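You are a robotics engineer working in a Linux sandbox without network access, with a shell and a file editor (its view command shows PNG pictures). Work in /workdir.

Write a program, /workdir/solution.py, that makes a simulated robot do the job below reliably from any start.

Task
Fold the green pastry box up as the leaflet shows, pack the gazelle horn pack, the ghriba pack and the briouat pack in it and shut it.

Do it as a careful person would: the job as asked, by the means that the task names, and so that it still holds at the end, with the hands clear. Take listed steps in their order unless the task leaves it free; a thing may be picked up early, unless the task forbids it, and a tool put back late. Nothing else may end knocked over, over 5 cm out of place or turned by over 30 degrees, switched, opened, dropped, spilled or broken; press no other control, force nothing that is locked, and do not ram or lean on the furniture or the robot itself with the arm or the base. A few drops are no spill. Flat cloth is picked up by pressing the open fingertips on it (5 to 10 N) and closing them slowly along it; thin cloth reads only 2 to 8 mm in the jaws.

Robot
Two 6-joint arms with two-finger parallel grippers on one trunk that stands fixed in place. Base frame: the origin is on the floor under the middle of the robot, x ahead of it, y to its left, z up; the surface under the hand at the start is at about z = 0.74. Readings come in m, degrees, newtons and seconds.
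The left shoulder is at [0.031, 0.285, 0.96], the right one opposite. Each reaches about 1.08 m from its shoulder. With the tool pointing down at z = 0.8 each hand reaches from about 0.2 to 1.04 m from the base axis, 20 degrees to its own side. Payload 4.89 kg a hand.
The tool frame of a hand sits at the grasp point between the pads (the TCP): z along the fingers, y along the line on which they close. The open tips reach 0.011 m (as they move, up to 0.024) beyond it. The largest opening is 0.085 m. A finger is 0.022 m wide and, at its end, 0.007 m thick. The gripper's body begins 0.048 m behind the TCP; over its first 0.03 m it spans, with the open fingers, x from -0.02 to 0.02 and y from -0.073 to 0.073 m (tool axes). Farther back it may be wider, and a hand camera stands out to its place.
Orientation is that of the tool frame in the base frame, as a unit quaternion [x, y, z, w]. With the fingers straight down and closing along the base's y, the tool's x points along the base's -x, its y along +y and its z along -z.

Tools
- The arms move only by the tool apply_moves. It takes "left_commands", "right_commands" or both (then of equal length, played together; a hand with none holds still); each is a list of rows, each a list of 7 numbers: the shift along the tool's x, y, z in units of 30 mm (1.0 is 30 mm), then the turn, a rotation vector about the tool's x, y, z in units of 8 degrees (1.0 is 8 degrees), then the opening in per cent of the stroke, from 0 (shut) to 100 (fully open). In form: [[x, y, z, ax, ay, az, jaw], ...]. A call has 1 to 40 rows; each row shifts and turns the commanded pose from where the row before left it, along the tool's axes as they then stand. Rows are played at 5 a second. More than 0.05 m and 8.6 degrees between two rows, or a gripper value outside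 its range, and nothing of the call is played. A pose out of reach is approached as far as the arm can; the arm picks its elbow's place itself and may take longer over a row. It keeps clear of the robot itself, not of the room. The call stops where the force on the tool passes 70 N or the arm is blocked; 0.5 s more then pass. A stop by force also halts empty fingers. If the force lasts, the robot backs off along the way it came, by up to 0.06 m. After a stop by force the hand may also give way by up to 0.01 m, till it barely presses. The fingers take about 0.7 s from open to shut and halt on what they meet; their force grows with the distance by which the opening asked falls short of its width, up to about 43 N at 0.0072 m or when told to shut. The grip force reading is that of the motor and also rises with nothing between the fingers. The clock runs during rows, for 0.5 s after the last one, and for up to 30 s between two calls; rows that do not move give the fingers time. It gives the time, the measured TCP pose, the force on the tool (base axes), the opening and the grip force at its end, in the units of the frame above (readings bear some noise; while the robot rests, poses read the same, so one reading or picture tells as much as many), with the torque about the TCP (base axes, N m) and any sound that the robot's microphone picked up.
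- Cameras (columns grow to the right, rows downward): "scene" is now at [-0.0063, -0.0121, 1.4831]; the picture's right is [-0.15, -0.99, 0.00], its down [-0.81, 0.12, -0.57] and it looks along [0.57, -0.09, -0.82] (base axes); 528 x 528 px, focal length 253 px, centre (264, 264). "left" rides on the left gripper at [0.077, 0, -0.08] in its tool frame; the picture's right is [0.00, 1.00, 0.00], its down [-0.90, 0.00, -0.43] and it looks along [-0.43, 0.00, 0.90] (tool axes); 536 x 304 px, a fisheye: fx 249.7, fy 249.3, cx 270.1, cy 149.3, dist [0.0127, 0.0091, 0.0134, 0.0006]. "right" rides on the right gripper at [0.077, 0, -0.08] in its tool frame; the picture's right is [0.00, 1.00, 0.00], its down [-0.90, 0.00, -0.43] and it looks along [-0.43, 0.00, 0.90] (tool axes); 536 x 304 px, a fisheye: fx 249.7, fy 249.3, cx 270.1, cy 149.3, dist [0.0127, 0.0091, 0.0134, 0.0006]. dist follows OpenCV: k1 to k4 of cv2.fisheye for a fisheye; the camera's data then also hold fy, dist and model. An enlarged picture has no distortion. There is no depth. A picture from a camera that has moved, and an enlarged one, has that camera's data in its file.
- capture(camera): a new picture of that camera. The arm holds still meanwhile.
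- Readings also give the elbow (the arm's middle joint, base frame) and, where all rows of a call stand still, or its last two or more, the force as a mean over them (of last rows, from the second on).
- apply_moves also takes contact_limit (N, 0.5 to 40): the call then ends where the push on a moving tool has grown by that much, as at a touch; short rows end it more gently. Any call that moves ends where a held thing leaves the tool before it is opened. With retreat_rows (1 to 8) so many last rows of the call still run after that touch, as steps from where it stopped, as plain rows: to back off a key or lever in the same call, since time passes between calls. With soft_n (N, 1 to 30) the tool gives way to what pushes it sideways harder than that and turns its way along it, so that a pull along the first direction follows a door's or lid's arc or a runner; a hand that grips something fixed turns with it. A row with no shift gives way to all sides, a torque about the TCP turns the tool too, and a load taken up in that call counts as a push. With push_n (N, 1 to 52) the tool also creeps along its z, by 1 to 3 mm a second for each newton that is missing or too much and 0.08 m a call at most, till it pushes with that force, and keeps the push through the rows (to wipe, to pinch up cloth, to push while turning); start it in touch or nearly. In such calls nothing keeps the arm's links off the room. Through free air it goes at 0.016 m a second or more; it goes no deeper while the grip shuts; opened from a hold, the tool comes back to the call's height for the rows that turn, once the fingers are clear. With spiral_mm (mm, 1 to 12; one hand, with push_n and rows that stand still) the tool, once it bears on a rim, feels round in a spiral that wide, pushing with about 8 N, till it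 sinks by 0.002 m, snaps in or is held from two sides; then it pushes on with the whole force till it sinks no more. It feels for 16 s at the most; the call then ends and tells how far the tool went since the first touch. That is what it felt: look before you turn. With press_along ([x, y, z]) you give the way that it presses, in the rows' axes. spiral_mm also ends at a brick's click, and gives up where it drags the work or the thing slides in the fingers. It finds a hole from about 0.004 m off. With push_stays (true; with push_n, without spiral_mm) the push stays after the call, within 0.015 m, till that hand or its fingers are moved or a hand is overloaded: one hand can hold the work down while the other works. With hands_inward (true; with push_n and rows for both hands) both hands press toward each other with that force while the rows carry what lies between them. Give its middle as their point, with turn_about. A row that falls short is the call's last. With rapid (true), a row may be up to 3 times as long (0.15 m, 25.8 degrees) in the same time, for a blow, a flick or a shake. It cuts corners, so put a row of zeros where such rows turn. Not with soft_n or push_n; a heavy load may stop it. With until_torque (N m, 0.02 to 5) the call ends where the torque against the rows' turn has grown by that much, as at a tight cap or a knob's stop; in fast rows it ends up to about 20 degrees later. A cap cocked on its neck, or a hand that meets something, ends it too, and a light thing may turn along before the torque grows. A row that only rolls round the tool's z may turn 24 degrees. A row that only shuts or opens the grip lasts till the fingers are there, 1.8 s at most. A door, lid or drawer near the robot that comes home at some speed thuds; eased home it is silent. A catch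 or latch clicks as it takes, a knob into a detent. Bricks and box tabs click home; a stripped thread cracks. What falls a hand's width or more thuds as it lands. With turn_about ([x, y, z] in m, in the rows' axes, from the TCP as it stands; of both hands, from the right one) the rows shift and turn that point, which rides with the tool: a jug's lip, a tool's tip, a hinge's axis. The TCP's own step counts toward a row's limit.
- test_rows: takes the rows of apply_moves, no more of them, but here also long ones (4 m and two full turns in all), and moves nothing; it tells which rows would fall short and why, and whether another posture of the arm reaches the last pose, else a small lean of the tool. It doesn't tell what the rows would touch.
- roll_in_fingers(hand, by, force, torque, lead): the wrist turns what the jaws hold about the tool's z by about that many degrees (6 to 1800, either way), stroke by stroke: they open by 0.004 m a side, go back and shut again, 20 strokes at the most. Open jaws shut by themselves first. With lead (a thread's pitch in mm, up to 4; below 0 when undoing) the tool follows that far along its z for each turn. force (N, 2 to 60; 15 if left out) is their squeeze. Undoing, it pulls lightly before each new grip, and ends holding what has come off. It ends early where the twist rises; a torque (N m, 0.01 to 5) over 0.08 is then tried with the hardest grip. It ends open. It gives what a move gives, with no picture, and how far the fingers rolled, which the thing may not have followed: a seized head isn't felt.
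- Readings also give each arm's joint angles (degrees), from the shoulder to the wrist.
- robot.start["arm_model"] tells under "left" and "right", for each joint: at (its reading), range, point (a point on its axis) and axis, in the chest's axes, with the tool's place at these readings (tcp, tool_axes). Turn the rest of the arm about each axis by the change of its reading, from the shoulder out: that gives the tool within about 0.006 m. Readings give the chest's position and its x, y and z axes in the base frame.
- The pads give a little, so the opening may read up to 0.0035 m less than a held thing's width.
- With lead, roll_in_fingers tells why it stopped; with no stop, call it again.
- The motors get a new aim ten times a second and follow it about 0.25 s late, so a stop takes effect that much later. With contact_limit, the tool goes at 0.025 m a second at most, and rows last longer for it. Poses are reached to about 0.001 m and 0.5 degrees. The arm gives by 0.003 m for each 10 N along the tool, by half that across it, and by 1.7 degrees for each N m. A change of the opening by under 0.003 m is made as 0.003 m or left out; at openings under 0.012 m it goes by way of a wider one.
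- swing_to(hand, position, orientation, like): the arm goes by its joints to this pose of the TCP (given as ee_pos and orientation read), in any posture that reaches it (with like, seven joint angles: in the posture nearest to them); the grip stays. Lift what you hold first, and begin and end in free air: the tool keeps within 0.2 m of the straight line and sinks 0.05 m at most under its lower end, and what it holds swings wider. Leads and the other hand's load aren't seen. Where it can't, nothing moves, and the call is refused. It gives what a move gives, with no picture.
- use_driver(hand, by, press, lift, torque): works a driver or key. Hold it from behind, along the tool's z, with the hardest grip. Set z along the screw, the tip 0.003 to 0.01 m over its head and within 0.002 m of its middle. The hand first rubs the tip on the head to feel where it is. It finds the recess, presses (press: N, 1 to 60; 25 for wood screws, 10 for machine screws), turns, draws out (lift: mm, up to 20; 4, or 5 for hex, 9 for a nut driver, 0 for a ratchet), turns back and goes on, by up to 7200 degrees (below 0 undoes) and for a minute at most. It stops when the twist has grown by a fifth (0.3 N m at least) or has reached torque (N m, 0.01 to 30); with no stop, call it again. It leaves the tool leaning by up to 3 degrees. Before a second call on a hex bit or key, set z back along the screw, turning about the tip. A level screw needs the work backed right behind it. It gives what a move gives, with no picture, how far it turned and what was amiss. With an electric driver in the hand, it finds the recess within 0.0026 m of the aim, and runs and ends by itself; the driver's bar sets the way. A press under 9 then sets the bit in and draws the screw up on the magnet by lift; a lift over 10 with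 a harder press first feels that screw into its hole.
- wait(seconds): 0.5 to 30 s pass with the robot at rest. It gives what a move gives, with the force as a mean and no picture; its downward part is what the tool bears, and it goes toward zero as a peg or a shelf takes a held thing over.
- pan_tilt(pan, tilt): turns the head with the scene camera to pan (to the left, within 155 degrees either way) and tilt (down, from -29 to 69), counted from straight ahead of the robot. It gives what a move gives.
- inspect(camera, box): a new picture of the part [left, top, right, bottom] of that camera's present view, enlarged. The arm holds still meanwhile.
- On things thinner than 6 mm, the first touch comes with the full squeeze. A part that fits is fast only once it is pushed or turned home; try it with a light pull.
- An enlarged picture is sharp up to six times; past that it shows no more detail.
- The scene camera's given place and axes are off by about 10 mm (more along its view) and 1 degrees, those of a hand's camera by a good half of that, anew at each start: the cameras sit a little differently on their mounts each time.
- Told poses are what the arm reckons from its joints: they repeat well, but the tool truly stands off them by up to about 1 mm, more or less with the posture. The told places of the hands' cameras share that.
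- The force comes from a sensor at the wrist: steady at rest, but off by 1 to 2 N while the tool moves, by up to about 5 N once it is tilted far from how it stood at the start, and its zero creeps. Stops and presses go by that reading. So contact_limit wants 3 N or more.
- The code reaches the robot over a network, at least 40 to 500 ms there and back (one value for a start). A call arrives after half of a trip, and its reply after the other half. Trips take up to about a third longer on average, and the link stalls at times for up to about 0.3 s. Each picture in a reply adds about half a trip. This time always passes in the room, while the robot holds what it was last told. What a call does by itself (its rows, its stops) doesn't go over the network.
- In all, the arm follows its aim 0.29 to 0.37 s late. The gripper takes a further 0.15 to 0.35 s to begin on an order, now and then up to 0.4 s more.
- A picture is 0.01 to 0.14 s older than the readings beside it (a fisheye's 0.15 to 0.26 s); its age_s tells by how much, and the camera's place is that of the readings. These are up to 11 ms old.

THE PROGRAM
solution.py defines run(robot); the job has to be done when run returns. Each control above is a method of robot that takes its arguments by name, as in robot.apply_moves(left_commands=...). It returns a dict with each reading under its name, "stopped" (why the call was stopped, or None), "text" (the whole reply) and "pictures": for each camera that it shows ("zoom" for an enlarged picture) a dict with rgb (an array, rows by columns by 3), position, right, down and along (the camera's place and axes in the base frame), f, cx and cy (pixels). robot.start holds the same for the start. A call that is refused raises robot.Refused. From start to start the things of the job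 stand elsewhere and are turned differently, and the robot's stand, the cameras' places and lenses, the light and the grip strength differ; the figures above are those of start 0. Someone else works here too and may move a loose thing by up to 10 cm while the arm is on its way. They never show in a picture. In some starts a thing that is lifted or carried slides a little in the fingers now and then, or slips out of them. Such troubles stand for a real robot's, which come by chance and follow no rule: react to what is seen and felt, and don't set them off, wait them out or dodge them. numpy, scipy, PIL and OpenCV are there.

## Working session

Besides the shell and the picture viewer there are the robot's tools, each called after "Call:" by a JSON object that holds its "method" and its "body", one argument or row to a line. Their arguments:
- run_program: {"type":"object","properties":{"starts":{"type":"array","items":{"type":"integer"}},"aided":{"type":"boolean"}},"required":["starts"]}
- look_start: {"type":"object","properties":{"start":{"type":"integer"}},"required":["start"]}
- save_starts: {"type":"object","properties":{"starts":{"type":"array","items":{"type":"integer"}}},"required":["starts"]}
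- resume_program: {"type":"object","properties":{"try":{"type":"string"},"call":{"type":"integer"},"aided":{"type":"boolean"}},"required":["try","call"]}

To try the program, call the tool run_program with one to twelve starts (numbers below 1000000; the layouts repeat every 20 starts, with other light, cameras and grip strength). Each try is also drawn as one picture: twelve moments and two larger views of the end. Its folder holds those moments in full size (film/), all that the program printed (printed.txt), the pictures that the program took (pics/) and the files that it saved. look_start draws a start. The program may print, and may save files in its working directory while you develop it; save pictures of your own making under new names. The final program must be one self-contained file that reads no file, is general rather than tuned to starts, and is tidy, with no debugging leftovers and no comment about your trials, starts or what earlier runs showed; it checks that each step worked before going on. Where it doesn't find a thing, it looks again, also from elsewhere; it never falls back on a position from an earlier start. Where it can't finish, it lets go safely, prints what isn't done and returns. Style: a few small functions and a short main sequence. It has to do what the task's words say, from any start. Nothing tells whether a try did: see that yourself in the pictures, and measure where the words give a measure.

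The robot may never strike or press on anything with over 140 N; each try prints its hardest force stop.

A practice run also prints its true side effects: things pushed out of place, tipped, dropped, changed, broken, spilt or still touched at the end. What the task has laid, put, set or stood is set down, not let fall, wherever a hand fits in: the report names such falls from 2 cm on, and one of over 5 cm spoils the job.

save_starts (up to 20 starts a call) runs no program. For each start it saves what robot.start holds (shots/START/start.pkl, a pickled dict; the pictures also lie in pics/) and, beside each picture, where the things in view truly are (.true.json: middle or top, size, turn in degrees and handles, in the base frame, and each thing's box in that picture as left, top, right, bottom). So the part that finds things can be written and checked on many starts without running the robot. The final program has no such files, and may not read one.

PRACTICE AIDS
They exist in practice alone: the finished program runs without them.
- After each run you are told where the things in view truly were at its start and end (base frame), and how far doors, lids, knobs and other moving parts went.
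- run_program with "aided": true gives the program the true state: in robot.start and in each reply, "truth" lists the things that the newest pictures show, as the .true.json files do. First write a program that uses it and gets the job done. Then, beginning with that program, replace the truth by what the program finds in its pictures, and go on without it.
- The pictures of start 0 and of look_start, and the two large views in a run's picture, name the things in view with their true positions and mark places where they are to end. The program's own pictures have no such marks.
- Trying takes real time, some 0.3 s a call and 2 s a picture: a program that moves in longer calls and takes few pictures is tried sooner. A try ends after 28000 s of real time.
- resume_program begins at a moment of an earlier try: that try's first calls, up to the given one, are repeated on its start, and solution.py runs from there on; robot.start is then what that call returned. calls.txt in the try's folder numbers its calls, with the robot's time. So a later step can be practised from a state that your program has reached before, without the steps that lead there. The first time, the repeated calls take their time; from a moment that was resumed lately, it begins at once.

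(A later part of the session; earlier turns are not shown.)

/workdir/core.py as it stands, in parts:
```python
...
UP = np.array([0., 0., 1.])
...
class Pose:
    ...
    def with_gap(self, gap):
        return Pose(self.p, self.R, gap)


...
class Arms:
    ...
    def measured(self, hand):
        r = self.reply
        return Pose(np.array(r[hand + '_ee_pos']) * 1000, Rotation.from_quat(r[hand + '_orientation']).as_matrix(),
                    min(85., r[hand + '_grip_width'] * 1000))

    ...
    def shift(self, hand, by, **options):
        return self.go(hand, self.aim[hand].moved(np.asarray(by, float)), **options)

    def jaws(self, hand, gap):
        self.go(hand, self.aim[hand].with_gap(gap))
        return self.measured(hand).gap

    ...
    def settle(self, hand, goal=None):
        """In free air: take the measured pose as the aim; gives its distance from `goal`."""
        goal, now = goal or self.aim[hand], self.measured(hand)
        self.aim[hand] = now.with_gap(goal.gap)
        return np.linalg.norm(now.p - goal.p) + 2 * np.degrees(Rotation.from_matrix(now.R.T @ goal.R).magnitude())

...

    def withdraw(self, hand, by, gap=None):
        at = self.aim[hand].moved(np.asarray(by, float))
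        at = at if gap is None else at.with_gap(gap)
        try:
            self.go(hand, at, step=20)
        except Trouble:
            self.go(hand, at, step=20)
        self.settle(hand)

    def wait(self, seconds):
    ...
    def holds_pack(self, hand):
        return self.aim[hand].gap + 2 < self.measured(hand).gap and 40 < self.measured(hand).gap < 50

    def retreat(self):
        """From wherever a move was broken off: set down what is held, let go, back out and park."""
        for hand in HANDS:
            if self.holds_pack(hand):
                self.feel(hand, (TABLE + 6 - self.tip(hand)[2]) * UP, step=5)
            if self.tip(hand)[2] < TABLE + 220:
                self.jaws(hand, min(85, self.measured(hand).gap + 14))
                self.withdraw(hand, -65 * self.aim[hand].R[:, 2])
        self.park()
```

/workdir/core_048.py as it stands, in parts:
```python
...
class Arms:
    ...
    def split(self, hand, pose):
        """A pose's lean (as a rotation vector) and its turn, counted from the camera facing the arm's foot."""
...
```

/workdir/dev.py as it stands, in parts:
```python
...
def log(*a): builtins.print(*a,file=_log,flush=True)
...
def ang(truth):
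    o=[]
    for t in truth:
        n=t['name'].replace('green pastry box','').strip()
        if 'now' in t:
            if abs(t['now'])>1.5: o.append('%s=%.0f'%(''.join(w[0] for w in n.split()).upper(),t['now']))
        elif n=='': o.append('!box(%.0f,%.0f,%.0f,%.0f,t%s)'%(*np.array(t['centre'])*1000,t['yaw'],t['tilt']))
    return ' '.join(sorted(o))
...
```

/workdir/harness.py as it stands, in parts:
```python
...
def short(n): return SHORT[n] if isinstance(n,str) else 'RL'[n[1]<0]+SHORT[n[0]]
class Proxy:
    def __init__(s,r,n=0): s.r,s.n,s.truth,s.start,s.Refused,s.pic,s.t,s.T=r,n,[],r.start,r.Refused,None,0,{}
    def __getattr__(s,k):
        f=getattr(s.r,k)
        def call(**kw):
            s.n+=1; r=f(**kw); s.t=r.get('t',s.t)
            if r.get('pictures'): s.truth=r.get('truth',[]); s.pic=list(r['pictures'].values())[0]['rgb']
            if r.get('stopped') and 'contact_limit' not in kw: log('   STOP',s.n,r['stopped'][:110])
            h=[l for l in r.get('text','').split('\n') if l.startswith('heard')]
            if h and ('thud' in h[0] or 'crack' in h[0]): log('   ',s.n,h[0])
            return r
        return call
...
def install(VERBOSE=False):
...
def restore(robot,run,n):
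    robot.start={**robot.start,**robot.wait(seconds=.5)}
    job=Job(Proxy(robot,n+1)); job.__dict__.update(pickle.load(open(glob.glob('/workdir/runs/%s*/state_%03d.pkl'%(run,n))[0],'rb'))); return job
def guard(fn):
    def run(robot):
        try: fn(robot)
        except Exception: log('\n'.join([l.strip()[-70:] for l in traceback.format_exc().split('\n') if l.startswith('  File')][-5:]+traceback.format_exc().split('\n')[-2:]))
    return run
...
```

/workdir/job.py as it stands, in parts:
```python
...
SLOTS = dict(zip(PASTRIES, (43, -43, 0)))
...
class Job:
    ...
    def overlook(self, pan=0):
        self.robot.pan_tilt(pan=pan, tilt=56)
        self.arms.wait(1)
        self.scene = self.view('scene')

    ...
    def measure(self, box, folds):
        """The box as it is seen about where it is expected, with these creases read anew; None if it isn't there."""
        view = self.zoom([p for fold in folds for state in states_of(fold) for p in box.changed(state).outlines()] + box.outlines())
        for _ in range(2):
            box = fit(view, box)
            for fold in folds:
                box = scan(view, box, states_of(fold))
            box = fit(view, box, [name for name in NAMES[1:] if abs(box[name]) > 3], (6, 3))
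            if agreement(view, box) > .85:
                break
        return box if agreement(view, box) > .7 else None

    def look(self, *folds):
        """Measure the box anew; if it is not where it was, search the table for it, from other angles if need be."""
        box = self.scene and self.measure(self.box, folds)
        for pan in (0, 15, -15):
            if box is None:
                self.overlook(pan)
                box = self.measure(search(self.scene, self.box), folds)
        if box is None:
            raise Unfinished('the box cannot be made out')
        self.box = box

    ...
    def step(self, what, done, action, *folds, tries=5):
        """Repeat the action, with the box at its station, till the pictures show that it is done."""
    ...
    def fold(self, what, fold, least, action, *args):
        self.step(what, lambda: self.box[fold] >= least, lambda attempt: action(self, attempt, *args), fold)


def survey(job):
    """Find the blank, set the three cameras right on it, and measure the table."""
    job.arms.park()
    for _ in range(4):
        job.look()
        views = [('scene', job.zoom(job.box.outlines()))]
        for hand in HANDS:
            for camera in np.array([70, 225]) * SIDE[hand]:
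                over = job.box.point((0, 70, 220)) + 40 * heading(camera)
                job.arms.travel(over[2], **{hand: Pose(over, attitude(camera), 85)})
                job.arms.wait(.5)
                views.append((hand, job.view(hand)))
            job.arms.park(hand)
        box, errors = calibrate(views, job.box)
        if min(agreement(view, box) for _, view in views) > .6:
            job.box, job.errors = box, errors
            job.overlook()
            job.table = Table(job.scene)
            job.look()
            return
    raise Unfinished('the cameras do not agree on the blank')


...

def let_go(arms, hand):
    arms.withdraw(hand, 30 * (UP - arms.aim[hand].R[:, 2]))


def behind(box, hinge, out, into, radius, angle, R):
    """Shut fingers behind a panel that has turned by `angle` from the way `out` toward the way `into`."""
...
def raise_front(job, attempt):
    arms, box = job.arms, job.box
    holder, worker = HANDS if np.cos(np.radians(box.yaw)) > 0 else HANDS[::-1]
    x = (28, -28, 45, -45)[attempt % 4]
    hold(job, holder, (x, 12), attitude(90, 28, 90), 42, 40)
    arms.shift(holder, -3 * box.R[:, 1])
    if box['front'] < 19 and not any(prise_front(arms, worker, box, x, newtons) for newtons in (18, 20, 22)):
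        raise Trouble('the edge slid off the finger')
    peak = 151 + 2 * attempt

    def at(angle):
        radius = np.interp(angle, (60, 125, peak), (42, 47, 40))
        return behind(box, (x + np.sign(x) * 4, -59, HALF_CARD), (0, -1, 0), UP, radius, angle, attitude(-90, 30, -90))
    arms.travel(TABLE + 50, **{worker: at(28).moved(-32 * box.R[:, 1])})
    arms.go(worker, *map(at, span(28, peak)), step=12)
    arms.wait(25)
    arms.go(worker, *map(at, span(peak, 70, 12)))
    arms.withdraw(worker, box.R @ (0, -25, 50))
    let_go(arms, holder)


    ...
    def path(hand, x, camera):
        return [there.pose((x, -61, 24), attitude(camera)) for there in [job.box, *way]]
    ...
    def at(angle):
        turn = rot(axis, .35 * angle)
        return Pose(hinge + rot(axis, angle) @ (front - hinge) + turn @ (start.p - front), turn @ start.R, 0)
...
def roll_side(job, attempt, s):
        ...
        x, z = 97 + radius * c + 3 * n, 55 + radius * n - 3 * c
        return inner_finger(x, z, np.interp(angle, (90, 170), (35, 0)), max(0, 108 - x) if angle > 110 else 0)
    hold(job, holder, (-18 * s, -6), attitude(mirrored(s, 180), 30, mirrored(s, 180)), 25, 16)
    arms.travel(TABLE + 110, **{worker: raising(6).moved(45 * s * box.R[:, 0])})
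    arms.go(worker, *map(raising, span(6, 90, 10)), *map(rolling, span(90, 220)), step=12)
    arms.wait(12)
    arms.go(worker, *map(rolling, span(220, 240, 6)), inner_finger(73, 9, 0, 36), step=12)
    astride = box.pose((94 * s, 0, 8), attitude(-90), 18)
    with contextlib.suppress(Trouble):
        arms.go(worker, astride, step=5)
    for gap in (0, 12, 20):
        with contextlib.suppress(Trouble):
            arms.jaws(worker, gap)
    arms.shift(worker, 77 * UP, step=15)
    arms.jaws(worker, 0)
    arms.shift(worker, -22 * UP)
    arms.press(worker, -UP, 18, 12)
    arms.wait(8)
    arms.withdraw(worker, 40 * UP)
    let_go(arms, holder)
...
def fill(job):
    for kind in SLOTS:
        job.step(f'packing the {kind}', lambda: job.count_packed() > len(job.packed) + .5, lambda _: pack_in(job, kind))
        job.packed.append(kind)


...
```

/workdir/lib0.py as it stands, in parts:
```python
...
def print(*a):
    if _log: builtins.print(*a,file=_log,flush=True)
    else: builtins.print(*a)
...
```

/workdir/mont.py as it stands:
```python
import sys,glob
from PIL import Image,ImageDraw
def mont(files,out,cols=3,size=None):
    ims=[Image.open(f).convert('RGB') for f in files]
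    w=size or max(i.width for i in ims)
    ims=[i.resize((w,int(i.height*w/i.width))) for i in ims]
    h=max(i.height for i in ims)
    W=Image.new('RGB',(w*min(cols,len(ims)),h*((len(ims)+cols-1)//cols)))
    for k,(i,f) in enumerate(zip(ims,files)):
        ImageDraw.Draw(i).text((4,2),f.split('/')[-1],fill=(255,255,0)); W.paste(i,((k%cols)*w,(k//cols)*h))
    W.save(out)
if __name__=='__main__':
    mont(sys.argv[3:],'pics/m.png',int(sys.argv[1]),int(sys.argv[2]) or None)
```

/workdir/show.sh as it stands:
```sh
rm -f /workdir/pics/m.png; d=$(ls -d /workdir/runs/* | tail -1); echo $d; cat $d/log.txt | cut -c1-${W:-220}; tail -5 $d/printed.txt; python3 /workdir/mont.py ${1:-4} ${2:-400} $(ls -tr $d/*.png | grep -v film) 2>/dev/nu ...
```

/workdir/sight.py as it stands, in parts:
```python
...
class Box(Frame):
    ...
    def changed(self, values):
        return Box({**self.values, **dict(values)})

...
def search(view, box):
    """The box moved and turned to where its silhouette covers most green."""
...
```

View /workdir/runs/049_start18/film.png

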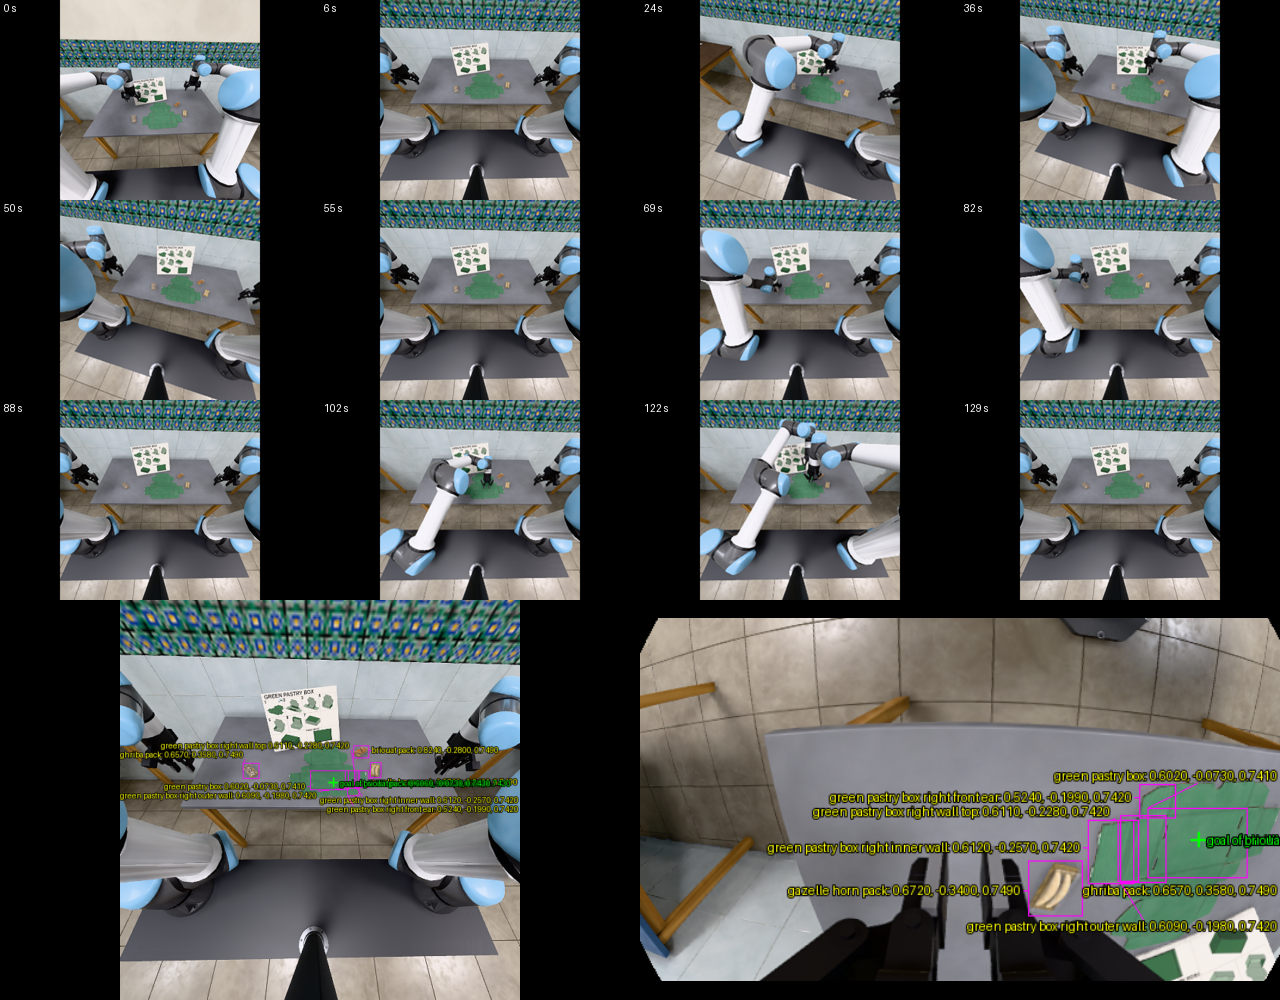

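```bash
cd /workdir; python3 - <<'E'
h=open('harness.py').read()
h=h.replace("""            if r.get('pictures')""","""            if 'left_ee_pos' in r: builtins.print(s.n,k[:5],'t%.0f'%s.t,*['%s %s F%s g%.1f'%(h[0],np.round(np.array(r[h+'_ee_pos'])*1000,1),np.round(r[h+'_ft_force'],1),r[h+'_grip_width']*1000) for h in HANDS if h+'_commands' in kw or k=='wait' or r[h+'_ee_pos'][2]<.99],r.get('stopped') or '',*[l for l in r['text'].split('\\n') if l.startswith('heard') or 'out of reach' in l],file=_trace,flush=True)
            if r.get('pictures')""",1)
h=h.replace("class Proxy:","_trace=open('trace.txt','a') if 'runs' in os.getcwd() else None\nclass Proxy:")
open('harness.py','w').write(h)
E
cat > solution.py <<'E'
import sys; sys.path.insert(0,'/workdir')
from harness import *
install()
@guard
def run(robot):
    job=restore(robot,'049',60)
    job.fold('raising the front wall', 'front', 81, raise_front)
E
```

```text
(no output)
```

Call:
{"method": "resume_program", "body": {
  "try": "049_start18",
  "call": 60,
  "aided": true
}}

```text
start 18: the program ran to its end; ended at 173 s after 27 calls; force stops 0; side effects: none; picture: runs/050_start18/film.png
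truly, at the start (base frame, m): green pastry box middle [0.596, -0.073, 0.741], turned -87.0 degrees; gazelle horn pack middle [0.672, -0.34, 0.749], turned -107.0 degrees; green pastry box inside top [0.599, -0.073, 0.743], turned -87.0 degrees; ghriba pack middle [0.608, 0.231, 0.749], turned -75.0 degrees; briouat pack middle [0.824, -0.28, 0.749], turned 44.0 degrees; green pastry box left inner wall middle [0.585, 0.111, 0.741], turned to 0.0 degrees (shut 90.0, open 0.0); green pastry box left wall top middle [0.587, 0.081, 0.741], turned to 0.0 degrees (shut 90.0, open 0.0); green pastry box left outer wall middle [0.588, 0.052, 0.741], turned to -0.0 degrees (shut 90.0, open 0.0); green pastry box left front ear middle [0.505, 0.043, 0.741], turned to -0.0 degrees (shut 90.0, open 0.0); green pastry box left back ear middle [0.673, 0.052, 0.741], turned to 0.0 degrees (shut 90.0, open 0.0); green pastry box right inner wall middle [0.606, -0.257, 0.741], turned to 0.0 degrees (shut 90.0, open 0.0); green pastry box right wall top middle [0.604, -0.228, 0.741], turned to 0.0 degrees (shut 90.0, open 0.0); green pastry box right back ear middle [0.686, -0.189, 0.741], turned to 0.0 degrees (shut 90.0, open 0.0); green pastry box right outer wall middle [0.603, -0.198, 0.741], turned to -0.0 degrees (shut 90.0, open 0.0); green pastry box right lid wing middle [0.772, -0.17, 0.741], turned to 0.0 degrees (shut 90.0, open 0.0); green pastry box left lid wing middle [0.76, 0.043, 0.741], turned to 0.0 degrees (shut 90.0, open 0.0)
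truly, at the end (base frame, m): green pastry box middle [0.6, -0.073, 0.741], turned -87.0 degrees; gazelle horn pack middle [0.672, -0.34, 0.749], turned -107.0 degrees; green pastry box inside top [0.604, -0.073, 0.743], turned -87.0 degrees; ghriba pack middle [0.657, 0.358, 0.749], turned -49.0 degrees; briouat pack middle [0.824, -0.28, 0.749], turned 44.0 degrees; green pastry box right front ear middle [0.542, -0.197, 0.766], turned to -10.1 degrees (shut 90.0, open 0.0); green pastry box right inner wall middle [0.611, -0.257, 0.742], turned to -0.0 degrees (shut 90.0, open 0.0); green pastry box right wall top middle [0.609, -0.228, 0.742], turned to -0.0 degrees (shut 90.0, open 0.0); green pastry box right outer wall middle [0.607, -0.198, 0.742], turned to 0.3 degrees (shut 90.0, open 0.0)
truly, parts that move: green pastry box left inner wall turns from 90 (shut) to 0 (open) degrees: 0 at the start, 0 to 0 on the way, 0 at the end; green pastry box left wall top turns from 90 (shut) to 0 (open) degrees: 0 at the start, 0 to 0 on the way, 0 at the end; green pastry box left outer wall turns from 90 (shut) to 0 (open) degrees: -0 at the start, -0 to 0.5 on the way, 0.2 at the end; green pastry box left front ear turns from 90 (shut) to 0 (open) degrees: -0 at the start, -22.8 to -0 on the way, -10.1 at the end; green pastry box left back ear turns from 90 (shut) to 0 (open) degrees: 0 at the start, 0 to 0.1 on the way, 0.1 at the end; green pastry box right inner wall turns from 90 (shut) to 0 (open) degrees: 0 at the start, 0 to 0 on the way, -0 at the end; green pastry box right wall top turns from 90 (shut) to 0 (open) degrees: 0 at the start, 0 to 0 on the way, -0 at the end; green pastry box right back ear turns from 90 (shut) to 0 (open) degrees: 0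 at the start, 0 to 0.2 on the way, 0.2 at the end
```

```bash
cd /workdir; ./show.sh 4 400; cut -c1-260 runs/050*/trace.txt | head -20
```

```text
/workdir/runs/050_start18
raising the front wall @ 61
   STOP 83 stopped in row 3 (left hand): the held thing left the tool; the commanded pose is now the measured one
 87 t172 (601,-73,-86.9) err -0.3 1.3 -0.2 FW=86 RFE=0/-10
62 apply t97 l [623.3 -98.4 777.8] F[ 0.4 -0.5 -0.1] g39.9 
63 apply t98 l [620.6 -98.8 776.9] F[ 1.2 -0.4 -0.6] g39.9 
65 apply t102 l [620.7 -99.8 767. ] F[-10.1   3.2  43.3] g42.0 
66 apply t103 l [620.6 -99.8 767. ] F[-2.6  1.8 41.4] g42.0 
67 apply t107 l [620.6 -99.8 767. ] F[-2.6  1.7 41.2] g42.0 r [ 470.6 -106.3  771.2] F[ 0.  -0.1  0.5] g0.0 
68 apply t108 l [620.6 -99.8 767. ] F[-2.6  2.  41.2] g42.0 r [ 469.8 -107.3  769.8] F[0.4 0.2 0.1] g0.0 
69 apply t109 l [620.6 -99.8 767. ] F[-2.5  1.7 41. ] g42.0 r [ 469.5 -107.   763.7] F[-0.1  0.5  2.8] g0.0 
70 apply t112 l [620.7 -99.8 767.1] F[-1.2  1.4 40.1] g41.6 r [ 475.1 -106.9  764. ] F[-19.   -1.5   8.7] g0.0 
71 apply t114 l [623.  -99.6 766.8] F[ 4.   1.  38.5] g42.3 r [ 502.9 -105.8  806.9] F[-0.5 -0.4 -0.2] g0.0 
72 apply t116 l [623.  -99.6 766.8] F[ 3.7  0.9 38.7] g42.3 r [ 471.7 -107.   806.1] F[ 0.1 -0.2  0.6] g0.0 
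73 apply t117 l [623.  -99.5 766.8] F[ 3.6  1.3 38.4] g42.3 r [ 469.4 -107.2  770.4] F[-0.9  0.   0.4] g0.0 
74 apply t118 l [623.  -99.5 766.8] F[ 3.7  1.1 38.4] g42.3 r [ 469.7 -107.2  763.8] F[ 0.7 -1.   3.1] g0.0 
75 apply t122 l [623.  -99.5 766.8] F[ 4.6  1.2 37.7] g42.3 r [ 478.5 -106.9  763.8] F[-18.8  -3.7   6.6] g0.0 
76 apply t123 l [623.9 -99.3 766.8] F[ 6.8  1.1 37.5] g42.3 r [ 503.8 -105.2  809.6] F[-11.8   0.6   9.4] g0.0 
77 apply t124 l [623.9 -99.3 766.8] F[ 6.4  1.6 38.4] g42.3 r [ 476.  -107.1  805.9] F[0.5 0.6 0.4] g0.0 
78 apply t127 l [623.8 -99.3 766.8] F[ 6.1  1.6 38.2] g42.3 r [ 453.5 -111.7  772.7] F[-0.2  0.2  0.3] g0.0 
79 apply t131 l [623.7 -99.3 766.8] F[ 6.1  1.5 37.9] g42.3 r [ 562.4 -105.6  789.8] F[-1.4 -1.6 12.8] g0.0 
80 wait t157 l [623.4 -99.3 766.7] F[ 5.3  1.6 38. ] g42.3 r [ 562.1 -105.6  787.1] F[-1.9 -0.7  8.1] g0.0 
81 apply t160 l [623.4 -99.4 766.7] F[ 5.1  1.6 38. ] g42.3 r [ 501.  -109.4  798.3] F[ 0.  -0.1 -0.3] g0.0 
82 apply t161 l [623.4 -99.4 766.7] F[ 5.1  1.7 38.4] g42.3 r [ 476.  -110.4  847.9] F[-0.4  0.  -1.1] g0.0 
```

```bash
cd /workdir; python3 - <<'E'
j=open('job.py').read()
j=j.replace("arms.shift(holder, -3 * box.R[:, 1])","arms.shift(holder, -6 * box.R[:, 1])")
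j=j.replace("""    for _ in range(4):
        job.look()
        views =""","""    for pan in (0, 0, 15, -15):
        job.overlook(pan)
        job.box = search(job.scene, job.box)
        views =""")
j=j.replace("box = self.scene and self.measure(self.box, folds)","box = self.measure(self.box, folds)")
j=j.replace("""    for kind in SLOTS:
        job.step(f'packing""","""    for kind in list(SLOTS)[len(job.packed):]:
        job.step(f'packing""")
open('job.py','w').write(j)
c=open('core.py').read()
c=c.replace("return self.aim[hand].gap + 2 < self.measured(hand).gap and 40 < self.measured(hand).gap < 50","return self.aim[hand].gap < 40 and 42 < self.measured(hand).gap < 49")
c=c.replace("""                self.jaws(hand, min(85, self.measured(hand).gap + 14))
                self.withdraw(hand, -65 * self.aim[hand].R[:, 2])
""","""                with contextlib.suppress(Trouble):
                    self.jaws(hand, min(85, self.measured(hand).gap + 14))
                self.let_go(hand)
""")
c=c.replace("""        at = at if gap is None else at.with_gap(gap)
        try:
            self.go(hand, at, step=20)
        except Trouble:
            self.go(hand, at, step=20)
        self.settle(hand)
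""","""        for _ in range(2):
            with contextlib.suppress(Trouble):
                self.go(hand, at, step=20)
                break
        self.settle(hand)

    def let_go(self, hand):
        self.withdraw(hand, 30 * (UP - self.aim[hand].R[:, 2]))
""").replace("def withdraw(self, hand, by, gap=None)","def withdraw(self, hand, by)")
open('core.py','w').write(c)
import re
j=open('job.py').read()
j=j.replace('''def let_go(arms, hand):
    arms.withdraw(hand, 30 * (UP - arms.aim[hand].R[:, 2]))


''','')
j=re.sub(r"let_go\(((?:job\.)?arms), ",r"\1.let_go(",j)
open('job.py','w').write(j)
h=open('harness.py').read()
h+='''def resumed(run,n,stage,VERBOSE=False,last='close',**values):
    install(VERBOSE)
    def go(robot):
        job=restore(robot,run,n); names=['fold_walls','fold_sides','fold_lid_edges','fill','close']; job.box=job.box.changed(values)
        for s in names[names.index(stage):names.index(last)+1]: getattr(J,s)(job)
        log('END',job.robot.n,ang(job.robot.truth))
    return guard(go)
'''
h=h.replace("if r.get('stopped') and 'contact_limit' not in kw: log(","if r.get('stopped') and 'contact_limit' not in kw and 'held thing' not in r['stopped']: log(")
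open('harness.py','w').write(h)
E
cat > solution.py <<'E'
import sys; sys.path.insert(0,'/workdir')
import harness
run=harness.resumed('049',60,'fold_walls',True)
E
```

```text
(no output)
```

Call:
{"method": "resume_program", "body": {
  "try": "049_start18",
  "call": 60,
  "aided": true
}}

```text
start 18: the program ran to its end; ended at 349 s after 132 calls; force stops 0; side effects: none; picture: runs/051_start18/film.png
truly, at the start (base frame, m): green pastry box middle [0.596, -0.073, 0.741], turned -87.0 degrees; gazelle horn pack middle [0.672, -0.34, 0.749], turned -107.0 degrees; green pastry box inside top [0.599, -0.073, 0.743], turned -87.0 degrees; ghriba pack middle [0.608, 0.231, 0.749], turned -75.0 degrees; briouat pack middle [0.824, -0.28, 0.749], turned 44.0 degrees; green pastry box left inner wall middle [0.585, 0.111, 0.741], turned to 0.0 degrees (shut 90.0, open 0.0); green pastry box left wall top middle [0.587, 0.081, 0.741], turned to 0.0 degrees (shut 90.0, open 0.0); green pastry box left outer wall middle [0.588, 0.052, 0.741], turned to -0.0 degrees (shut 90.0, open 0.0); green pastry box left front ear middle [0.505, 0.043, 0.741], turned to -0.0 degrees (shut 90.0, open 0.0); green pastry box left back ear middle [0.673, 0.052, 0.741], turned to 0.0 degrees (shut 90.0, open 0.0); green pastry box right inner wall middle [0.606, -0.257, 0.741], turned to 0.0 degrees (shut 90.0, open 0.0); green pastry box right wall top middle [0.604, -0.228, 0.741], turned to 0.0 degrees (shut 90.0, open 0.0); green pastry box right back ear middle [0.686, -0.189, 0.741], turned to 0.0 degrees (shut 90.0, open 0.0); green pastry box right outer wall middle [0.603, -0.198, 0.741], turned to -0.0 degrees (shut 90.0, open 0.0); green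 pastry box right lid wing middle [0.772, -0.17, 0.741], turned to 0.0 degrees (shut 90.0, open 0.0); green pastry box left lid wing middle [0.76, 0.043, 0.741], turned to 0.0 degrees (shut 90.0, open 0.0)
truly, at the end (base frame, m): green pastry box middle [0.586, -0.085, 0.755], turned 0.0 degrees; gazelle horn pack middle [0.672, -0.34, 0.749], turned -107.0 degrees; green pastry box inside top [0.586, -0.081, 0.756], turned 0.0 degrees; ghriba pack middle [0.657, 0.358, 0.749], turned -49.0 degrees; briouat pack middle [0.824, -0.28, 0.749], turned 44.0 degrees; green pastry box left front ear middle [0.466, -0.143, 0.795], turned to -13.2 degrees (shut 90.0, open 0.0); green pastry box front wall middle [0.586, -0.137, 0.795], turned to 87.7 degrees (shut 90.0, open 0.0); green pastry box tuck flap middle [0.586, 0.163, 0.742], turned to 0.3 degrees (shut 90.0, open 0.0)
truly, parts that move: green pastry box left inner wall turns from 90 (shut) to 0 (open) degrees: 0 at the start, 0 to 0 on the way, 0 at the end; green pastry box left wall top turns from 90 (shut) to 0 (open) degrees: 0 at the start, 0 to 0 on the way, -0 at the end; green pastry box left outer wall turns from 90 (shut) to 0 (open) degrees: -0 at the start, -0 to 0.3 on the way, 0.3 at the end; green pastry box left front ear turns from 90 (shut) to 0 (open) degrees: -0 at the start, -27.9 to -0 on the way, -13.2 at the end; green pastry box left back ear turns from 90 (shut) to 0 (open) degrees: 0 at the start, 0 to 0.3 on the way, 0.3 at the end; green pastry box right inner wall turns from 90 (shut) to 0 (open) degrees: 0 at the start, 0 to 0 on the way, -0 at the end; green pastry box right wall top turns from 90 (shut) to 0 (open) degrees: 0 at the start, 0 to 0 on the way, -0 at the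 end; green pastry box right back ear turns from 90 (shut) to 0 (open) degrees: 0 at the start, 0 to 0.2 on the way, 0.2 at the end
raising the back wall: stopped in row 10 (right hand): the held thing left the tool; the commanded p
raising the back wall: the box has moved
```

```bash
cd /workdir; ./show.sh 5 300
```

```text
/workdir/runs/051_start18
   packs ghr(661,358) gaz(673,-339) bri(824,-279)
 68 t93 (597,-72,-87.0) err -0.6 0.9 0.1
raising the front wall @ 68
 90 t169 (597,-72,-87.1) err -0.5 0.9 -0.0 FW=88 RFE=0/-13
raising the back wall @ 90
   packs ghr(661,358) gaz(673,-339) bri(824,-279)
 97 t173 (597,-72,-87.1) err -0.5 0.9 -0.0 RFE=0/-13
 109 t198 (589,-80,0.0) err 2.0 1.5 0.0 LFE=0/-13
  > raising the back wall: stopped in row 10 (right hand): the held thing left the tool; the commanded pose is now the measured one
 126 t230 (590,-82,0.0) err 2.8 1.2 0.0 BW=0 LFE=0/-13
 146 t269 (588,-83,0.0) err 2.3 0.2 0.0 FW=95/85 BW=0 LFE=0/-13
   check 154 (588,-83,0.0) err 2.3 2.2 0.4 FW=95/82 BW=0/11 RFE=0/-13
  > raising the back wall: the box has moved
 161 t295 (590,-85,0.0) err 3.8 0.3 0.0 FW=91/82 BW=0 LFE=0/-13
   measure failed 180 !box(586,-85,755,0,t13) FW=88 LFE=-13
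   measure failed 184 !box(586,-85,755,0,t13) FW=88 LFE=-13
   measure failed 188 !box(586,-85,755,0,t13) FW=88 LFE=-13
   measure failed 192 !box(586,-85,755,0,t13) FW=88 LFE=-13
File "/workdir/job.py", line 124, in fold
File "/workdir/harness.py", line 49, in step2
File "/workdir/job.py", line 119, in step
File "/workdir/harness.py", line 41, in look2
File "/workdir/job.py", line 67, in look
job.Unfinished: the box cannot be made out

raising the back wall: stopped in row 10 (right hand): the held thing left the tool; the commanded p
raising the back wall: the box has moved
```

```bash
cd /workdir; sed -n '28,200p' runs/051*/trace.txt | cut -c1-200 | head -70
```

```text
102 apply t184 r [ 538.7 -120.7  784.1] F[-0.2  0.   0.6] g2.8 
103 apply t188 r [ 630.7 -141.1  788.2] F[-0.8 -0.5 -0.7] g2.8 
104 apply t190 r [ 630.7 -141.3  786.2] F[-0.7 -0.8 -0.4] g2.8 
105 apply t191 r [ 630.7 -141.3  786.1] F[-0.4 -0.7 -0.4] g44.8 
106 apply t193 r [ 630.4 -141.3  836.3] F[0.2 0.5 0. ] g44.8 
107 apply t196 r [ 441.7 -480.9 1000.1] F[-0.3  0.9  0.2] g44.8 
108 apply t198 r [ 440.1 -479.9 1000.5] F[-0.7  0.3  0.1] g44.8 
110 apply t201 r [ 634.7 -140.8  831.2] F[ 0.1 -0.2 -0.3] g44.8 
111 apply t202 r [ 634.5 -142.1  830. ] F[-0.6 -0.1  0. ] g44.8 
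113 apply t204 r [ 635.  -142.2  784.2] F[-0.3  0.9  0.4] g44.8 
114 apply t206 r [ 635.  -142.2  783.9] F[-0.1  1.2  0.4] g2.8 
115 apply t210 l [591.6  25.2 771.1] F[-1.3  0.  -0.4] g70.0 r [ 635.  -142.2  784. ] F[-0.2  0.3  0.4] g2.8 
116 apply t211 l [589.2  24.1 770.8] F[-0.8  0.  -0.2] g70.0 r [ 634.9 -142.2  784. ] F[-0.1  0.5  0.2] g2.8 
118 apply t215 l [590.1  23.6 761.9] F[-4.3  0.3 25.4] g71.7 r [ 634.9 -142.2  784.3] F[1.8 1.3 0.1] g2.8 
119 apply t218 l [590.3  24.1 763. ] F[-3.8  1.6  4.1] g69.3 r [ 634.2 -123.7  834.3] F[-0.5  0.4 -0.5] g0.0 stopped in row 10 (right hand): the held thing left the tool; the commanded pose is now the
120 apply t220 l [591.1  24.3 760.6] F[-1.5  0.1 -0.4] g83.3 r [ 634.3 -123.7  834.2] F[-0.5  0.2 -0.6] g0.0 
121 apply t221 l [590.8  41.3 816. ] F[-1.4  0.1 -1.6] g83.3 r [ 634.2 -123.7  834.2] F[-0.8  0.2 -0.4] g0.0 
122 apply t223 l [590.9  41.2 815.8] F[-1.3  0.2 -1.4] g83.3 r [ 634.2 -123.7  834.2] F[-0.8  0.1 -0.7] g14.0 
123 apply t224 l [590.8  41.2 815.9] F[-1.4  0.2 -1.5] g83.3 r [ 634.1 -119.9  893.6] F[-0.5 -0.3 -1.1] g14.0 
124 apply t229 l [ 440.5  480.4 1000.2] F[-0.3 -0.4 -0.1] g83.3 r [ 439.5 -479.  1000. ] F[-0.5  0.  -0.2] g14.0 
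125 apply t230 l [ 440.5  480.4 1000.3] F[-0.3 -0.1 -0.3] g83.3 r [ 440.5 -480.  1000.2] F[-0.3  1.1 -0.2] g14.0 
127 apply t234 r [ 636.5 -142.6  832.8] F[0.3 0.1 0.9] g44.1 
128 apply t236 r [ 635.4 -143.   829.6] F[-0.4 -0.2  1.1] g44.1 
130 apply t237 r [ 635.2 -143.2  783.5] F[-0.3  0.   1. ] g44.1 
131 apply t239 r [ 635.3 -143.4  783.7] F[ 0.1 -0.2  0.8] g2.8 
132 apply t243 l [591.   22.5 771.1] F[-1.3  0.1 -0.4] g70.0 r [ 635.3 -143.4  783.6] F[0.  0.2 0.9] g2.8 
133 apply t244 l [590.   22.6 770.2] F[-1.5  0.1 -0.2] g70.3 r [ 635.2 -143.4  783.7] F[ 0.2 -0.2  0.8] g2.8 
135 apply t248 l [591.   22.6 761.8] F[-3.8  0.2 25.3] g71.7 r [ 635.1 -143.3  784.3] F[1.  0.  0.9] g2.8 
136 apply t251 l [591.   22.7 762.1] F[-4.9 -1.  25.2] g71.7 r [ 634.6 -124.3  833.4] F[ 3.5  3.2 -3.2] g2.8 
137 apply t252 l [589.7  37.4 797.5] F[-1.2  0.2 -1.2] g78.8 r [ 634.3 -125.4  833.9] F[-0.9 -0.2  0. ] g2.8 stopped in row 3 (left hand): the held thing left the tool; the commanded pose is now the m
138 apply t253 l [590.7  39.4 816.7] F[-1.6 -0.2 -1.6] g70.3 r [ 634.4 -125.5  833.8] F[-1.   0.1 -0.4] g2.8 
139 apply t258 l [440.1 480.9 999.1] F[-0.3 -0.3  0.1] g70.3 r [ 634.4 -125.4  833.9] F[-1.  -0.4 -0.5] g2.8 
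140 apply t259 l [ 440.   479.9 1000.1] F[-0.4 -0.2 -0.5] g70.3 r [ 634.4 -125.4  833.8] F[-0.9 -0.3 -0.6] g2.8 
141 apply t261 r [ 634.8 -142.9  784.2] F[-0.2  0.9  0.7] g2.8 
142 apply t262 r [ 634.7 -142.9  784.2] F[-0.5  0.7  0.4] g44.8 
143 apply t264 r [ 634.7 -142.8  834. ] F[-0.8  0.6  0.1] g44.8 
144 apply t268 r [ 439.5 -479.4 1000.9] F[-0.3  1.  -0.2] g44.8 
145 apply t269 r [ 440.9 -480.2  999.7] F[-0.3  0.8  0.5] g44.8 
147 apply t273 r [ 633.4 -144.5  829.6] F[-0.4  0.4 -0.4] g44.8 
148 apply t274 r [ 634.1 -144.6  829.2] F[-0.2  0.7  0.1] g44.8 
150 apply t276 r [ 633.6 -144.1  784. ] F[ 0.  -0.2  0.3] g44.8 
151 apply t278 r [ 633.6 -144.1  783.9] F[-0.4 -0.4  0.2] g2.8 
152 apply t282 l [587.6  21.3 771.4] F[-1.  -0.1 -0.6] g70.3 r [ 633.7 -144.1  783.9] F[0.2 0.1 0.2] g2.8 
153 apply t283 l [588.3  21.2 770.1] F[-1.1 -0.3 -0.3] g70.3 r [ 633.6 -144.1  783.9] F[0.2 0.1 0.1] g2.8 
155 apply t285 l [588.2  21.2 770.2] F[-1.3 -0.2 -0.3] g84.3 r [ 633.6 -144.1  783.9] F[0. 0. 0.] g2.8 
156 apply t287 l [587.7  38.7 824.9] F[-1.5 -0.1 -1.2] g84.3 r [ 633.6 -144.   784. ] F[-0.2 -0.5 -0.1] g2.8 
157 apply t288 l [587.7  38.6 824.9] F[-1.4  0.  -1.3] g84.3 r [ 633.6 -144.   783.9] F[ 0.  -0.1  0. ] g16.8 
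158 apply t290 l [587.7  38.6 824.9] F[-1.4  0.  -1.5] g84.3 r [ 633.4 -144.1  843.7] F[ 0.2  0.6 -0.5] g16.8 
159 apply t294 l [ 438.3  479.5 1000.2] F[-0.1 -0.2  0. ] g84.3 r [ 441.  -481.1  999.4] F[ 0.3 -0.4  0.5] g16.8 
160 apply t295 l [440.3 480.3 998.8] F[-0.6 -0.2  0.2] g84.3 r [ 440.2 -479.8  999.4] F[0.4 0.4 0.3] g16.8 
162 apply t300 r [ 634.7 -145.7  830. ] F[-0.7 -0.1  0.9] g44.1 
164 apply t301 r [ 635.  -146.1  783.5] F[-0.1  0.2  0. ] g44.1 
165 apply t304 r [ 635.1 -146.   783.6] F[0.  0.4 0.4] g2.8 
166 apply t308 l [589.5  20.4 767.9] F[-1.1 -0.2 -0.6] g70.3 r [ 635.1 -146.   783.6] F[-0.5  0.   0.9] g2.8 
167 apply t309 l [589.5  20.  769.9] F[-1.5  0.3 -0.9] g70.3 r [ 635.  -146.   783.6] F[-0.9  0.4  0.6] g2.8 
169 apply t313 l [590.1  20.1 761.6] F[-3.9  0.1 25.5] g72.1 r [ 635. -146.  784.] F[0.4 0.3 0.6] g2.8 
170 apply t316 l [590.3  20.4 761.6] F[-4.3  1.8 25.4] g72.1 r [ 635.3 -128.1  834.9] F[ 2.2  0.1 -0.9] g2.8 
171 apply t317 l [589.2  34.3 796.6] F[-1.5 -0.2 -1.6] g68.9 r [ 635.  -128.4  833.9] F[-0.5  0.3 -0.1] g2.8 stopped in row 3 (left hand): the held thing left the tool; the commanded pose is now the m
172 apply t318 l [590.5  37.4 816.3] F[-1.   0.1 -1.3] g68.9 r [ 635.  -128.5  833.9] F[-0.6  0.4 -0.2] g2.8 
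173 apply t322 l [440.8 480.5 999.4] F[-0.3 -0.3  0. ] g68.9 r [ 635.  -128.4  833.9] F[-0.4  0.1 -0.8] g2.8 
174 apply t324 l [440.  480.4 999.6] F[-0.3  0.  -0.1] g68.9 r [ 635.  -128.5  833.9] F[-0.5  0.1 -0.5] g2.8 
175 apply t325 r [ 635.2 -146.   784.3] F[0.2 0.2 1. ] g2.8 
176 apply t327 r [ 634.9 -145.9  784.3] F[ 0.   1.  -0.2] g44.8 
177 apply t329 r [ 634.6 -146.1  834.4] F[0.5 0.  0.4] g44.8 
178 apply t332 r [ 442.  -480.3  999.9] F[-0.4  0.2  0.1] g44.8 
179 apply t333 r [ 439.8 -480.4  999.8] F[ 0.3  0.5 -0.3] g44.8 
181 pan_t t336 
182 wait t337 l [440.2 480.4 999.6] F[-0.1 -0.3 -0.1] g68.9 r [ 439.8 -480.3  999.7] F[ 0.2  0.4 -0.4] g44.8 
185 pan_t t341 
186 wait t342 l [440.2 480.3 999.5] F[-0.1 -0.6  0. ] g68.9 r [ 439.8 -480.3  999.7] F[ 0.1  0.4 -0.3] g44.8 
```

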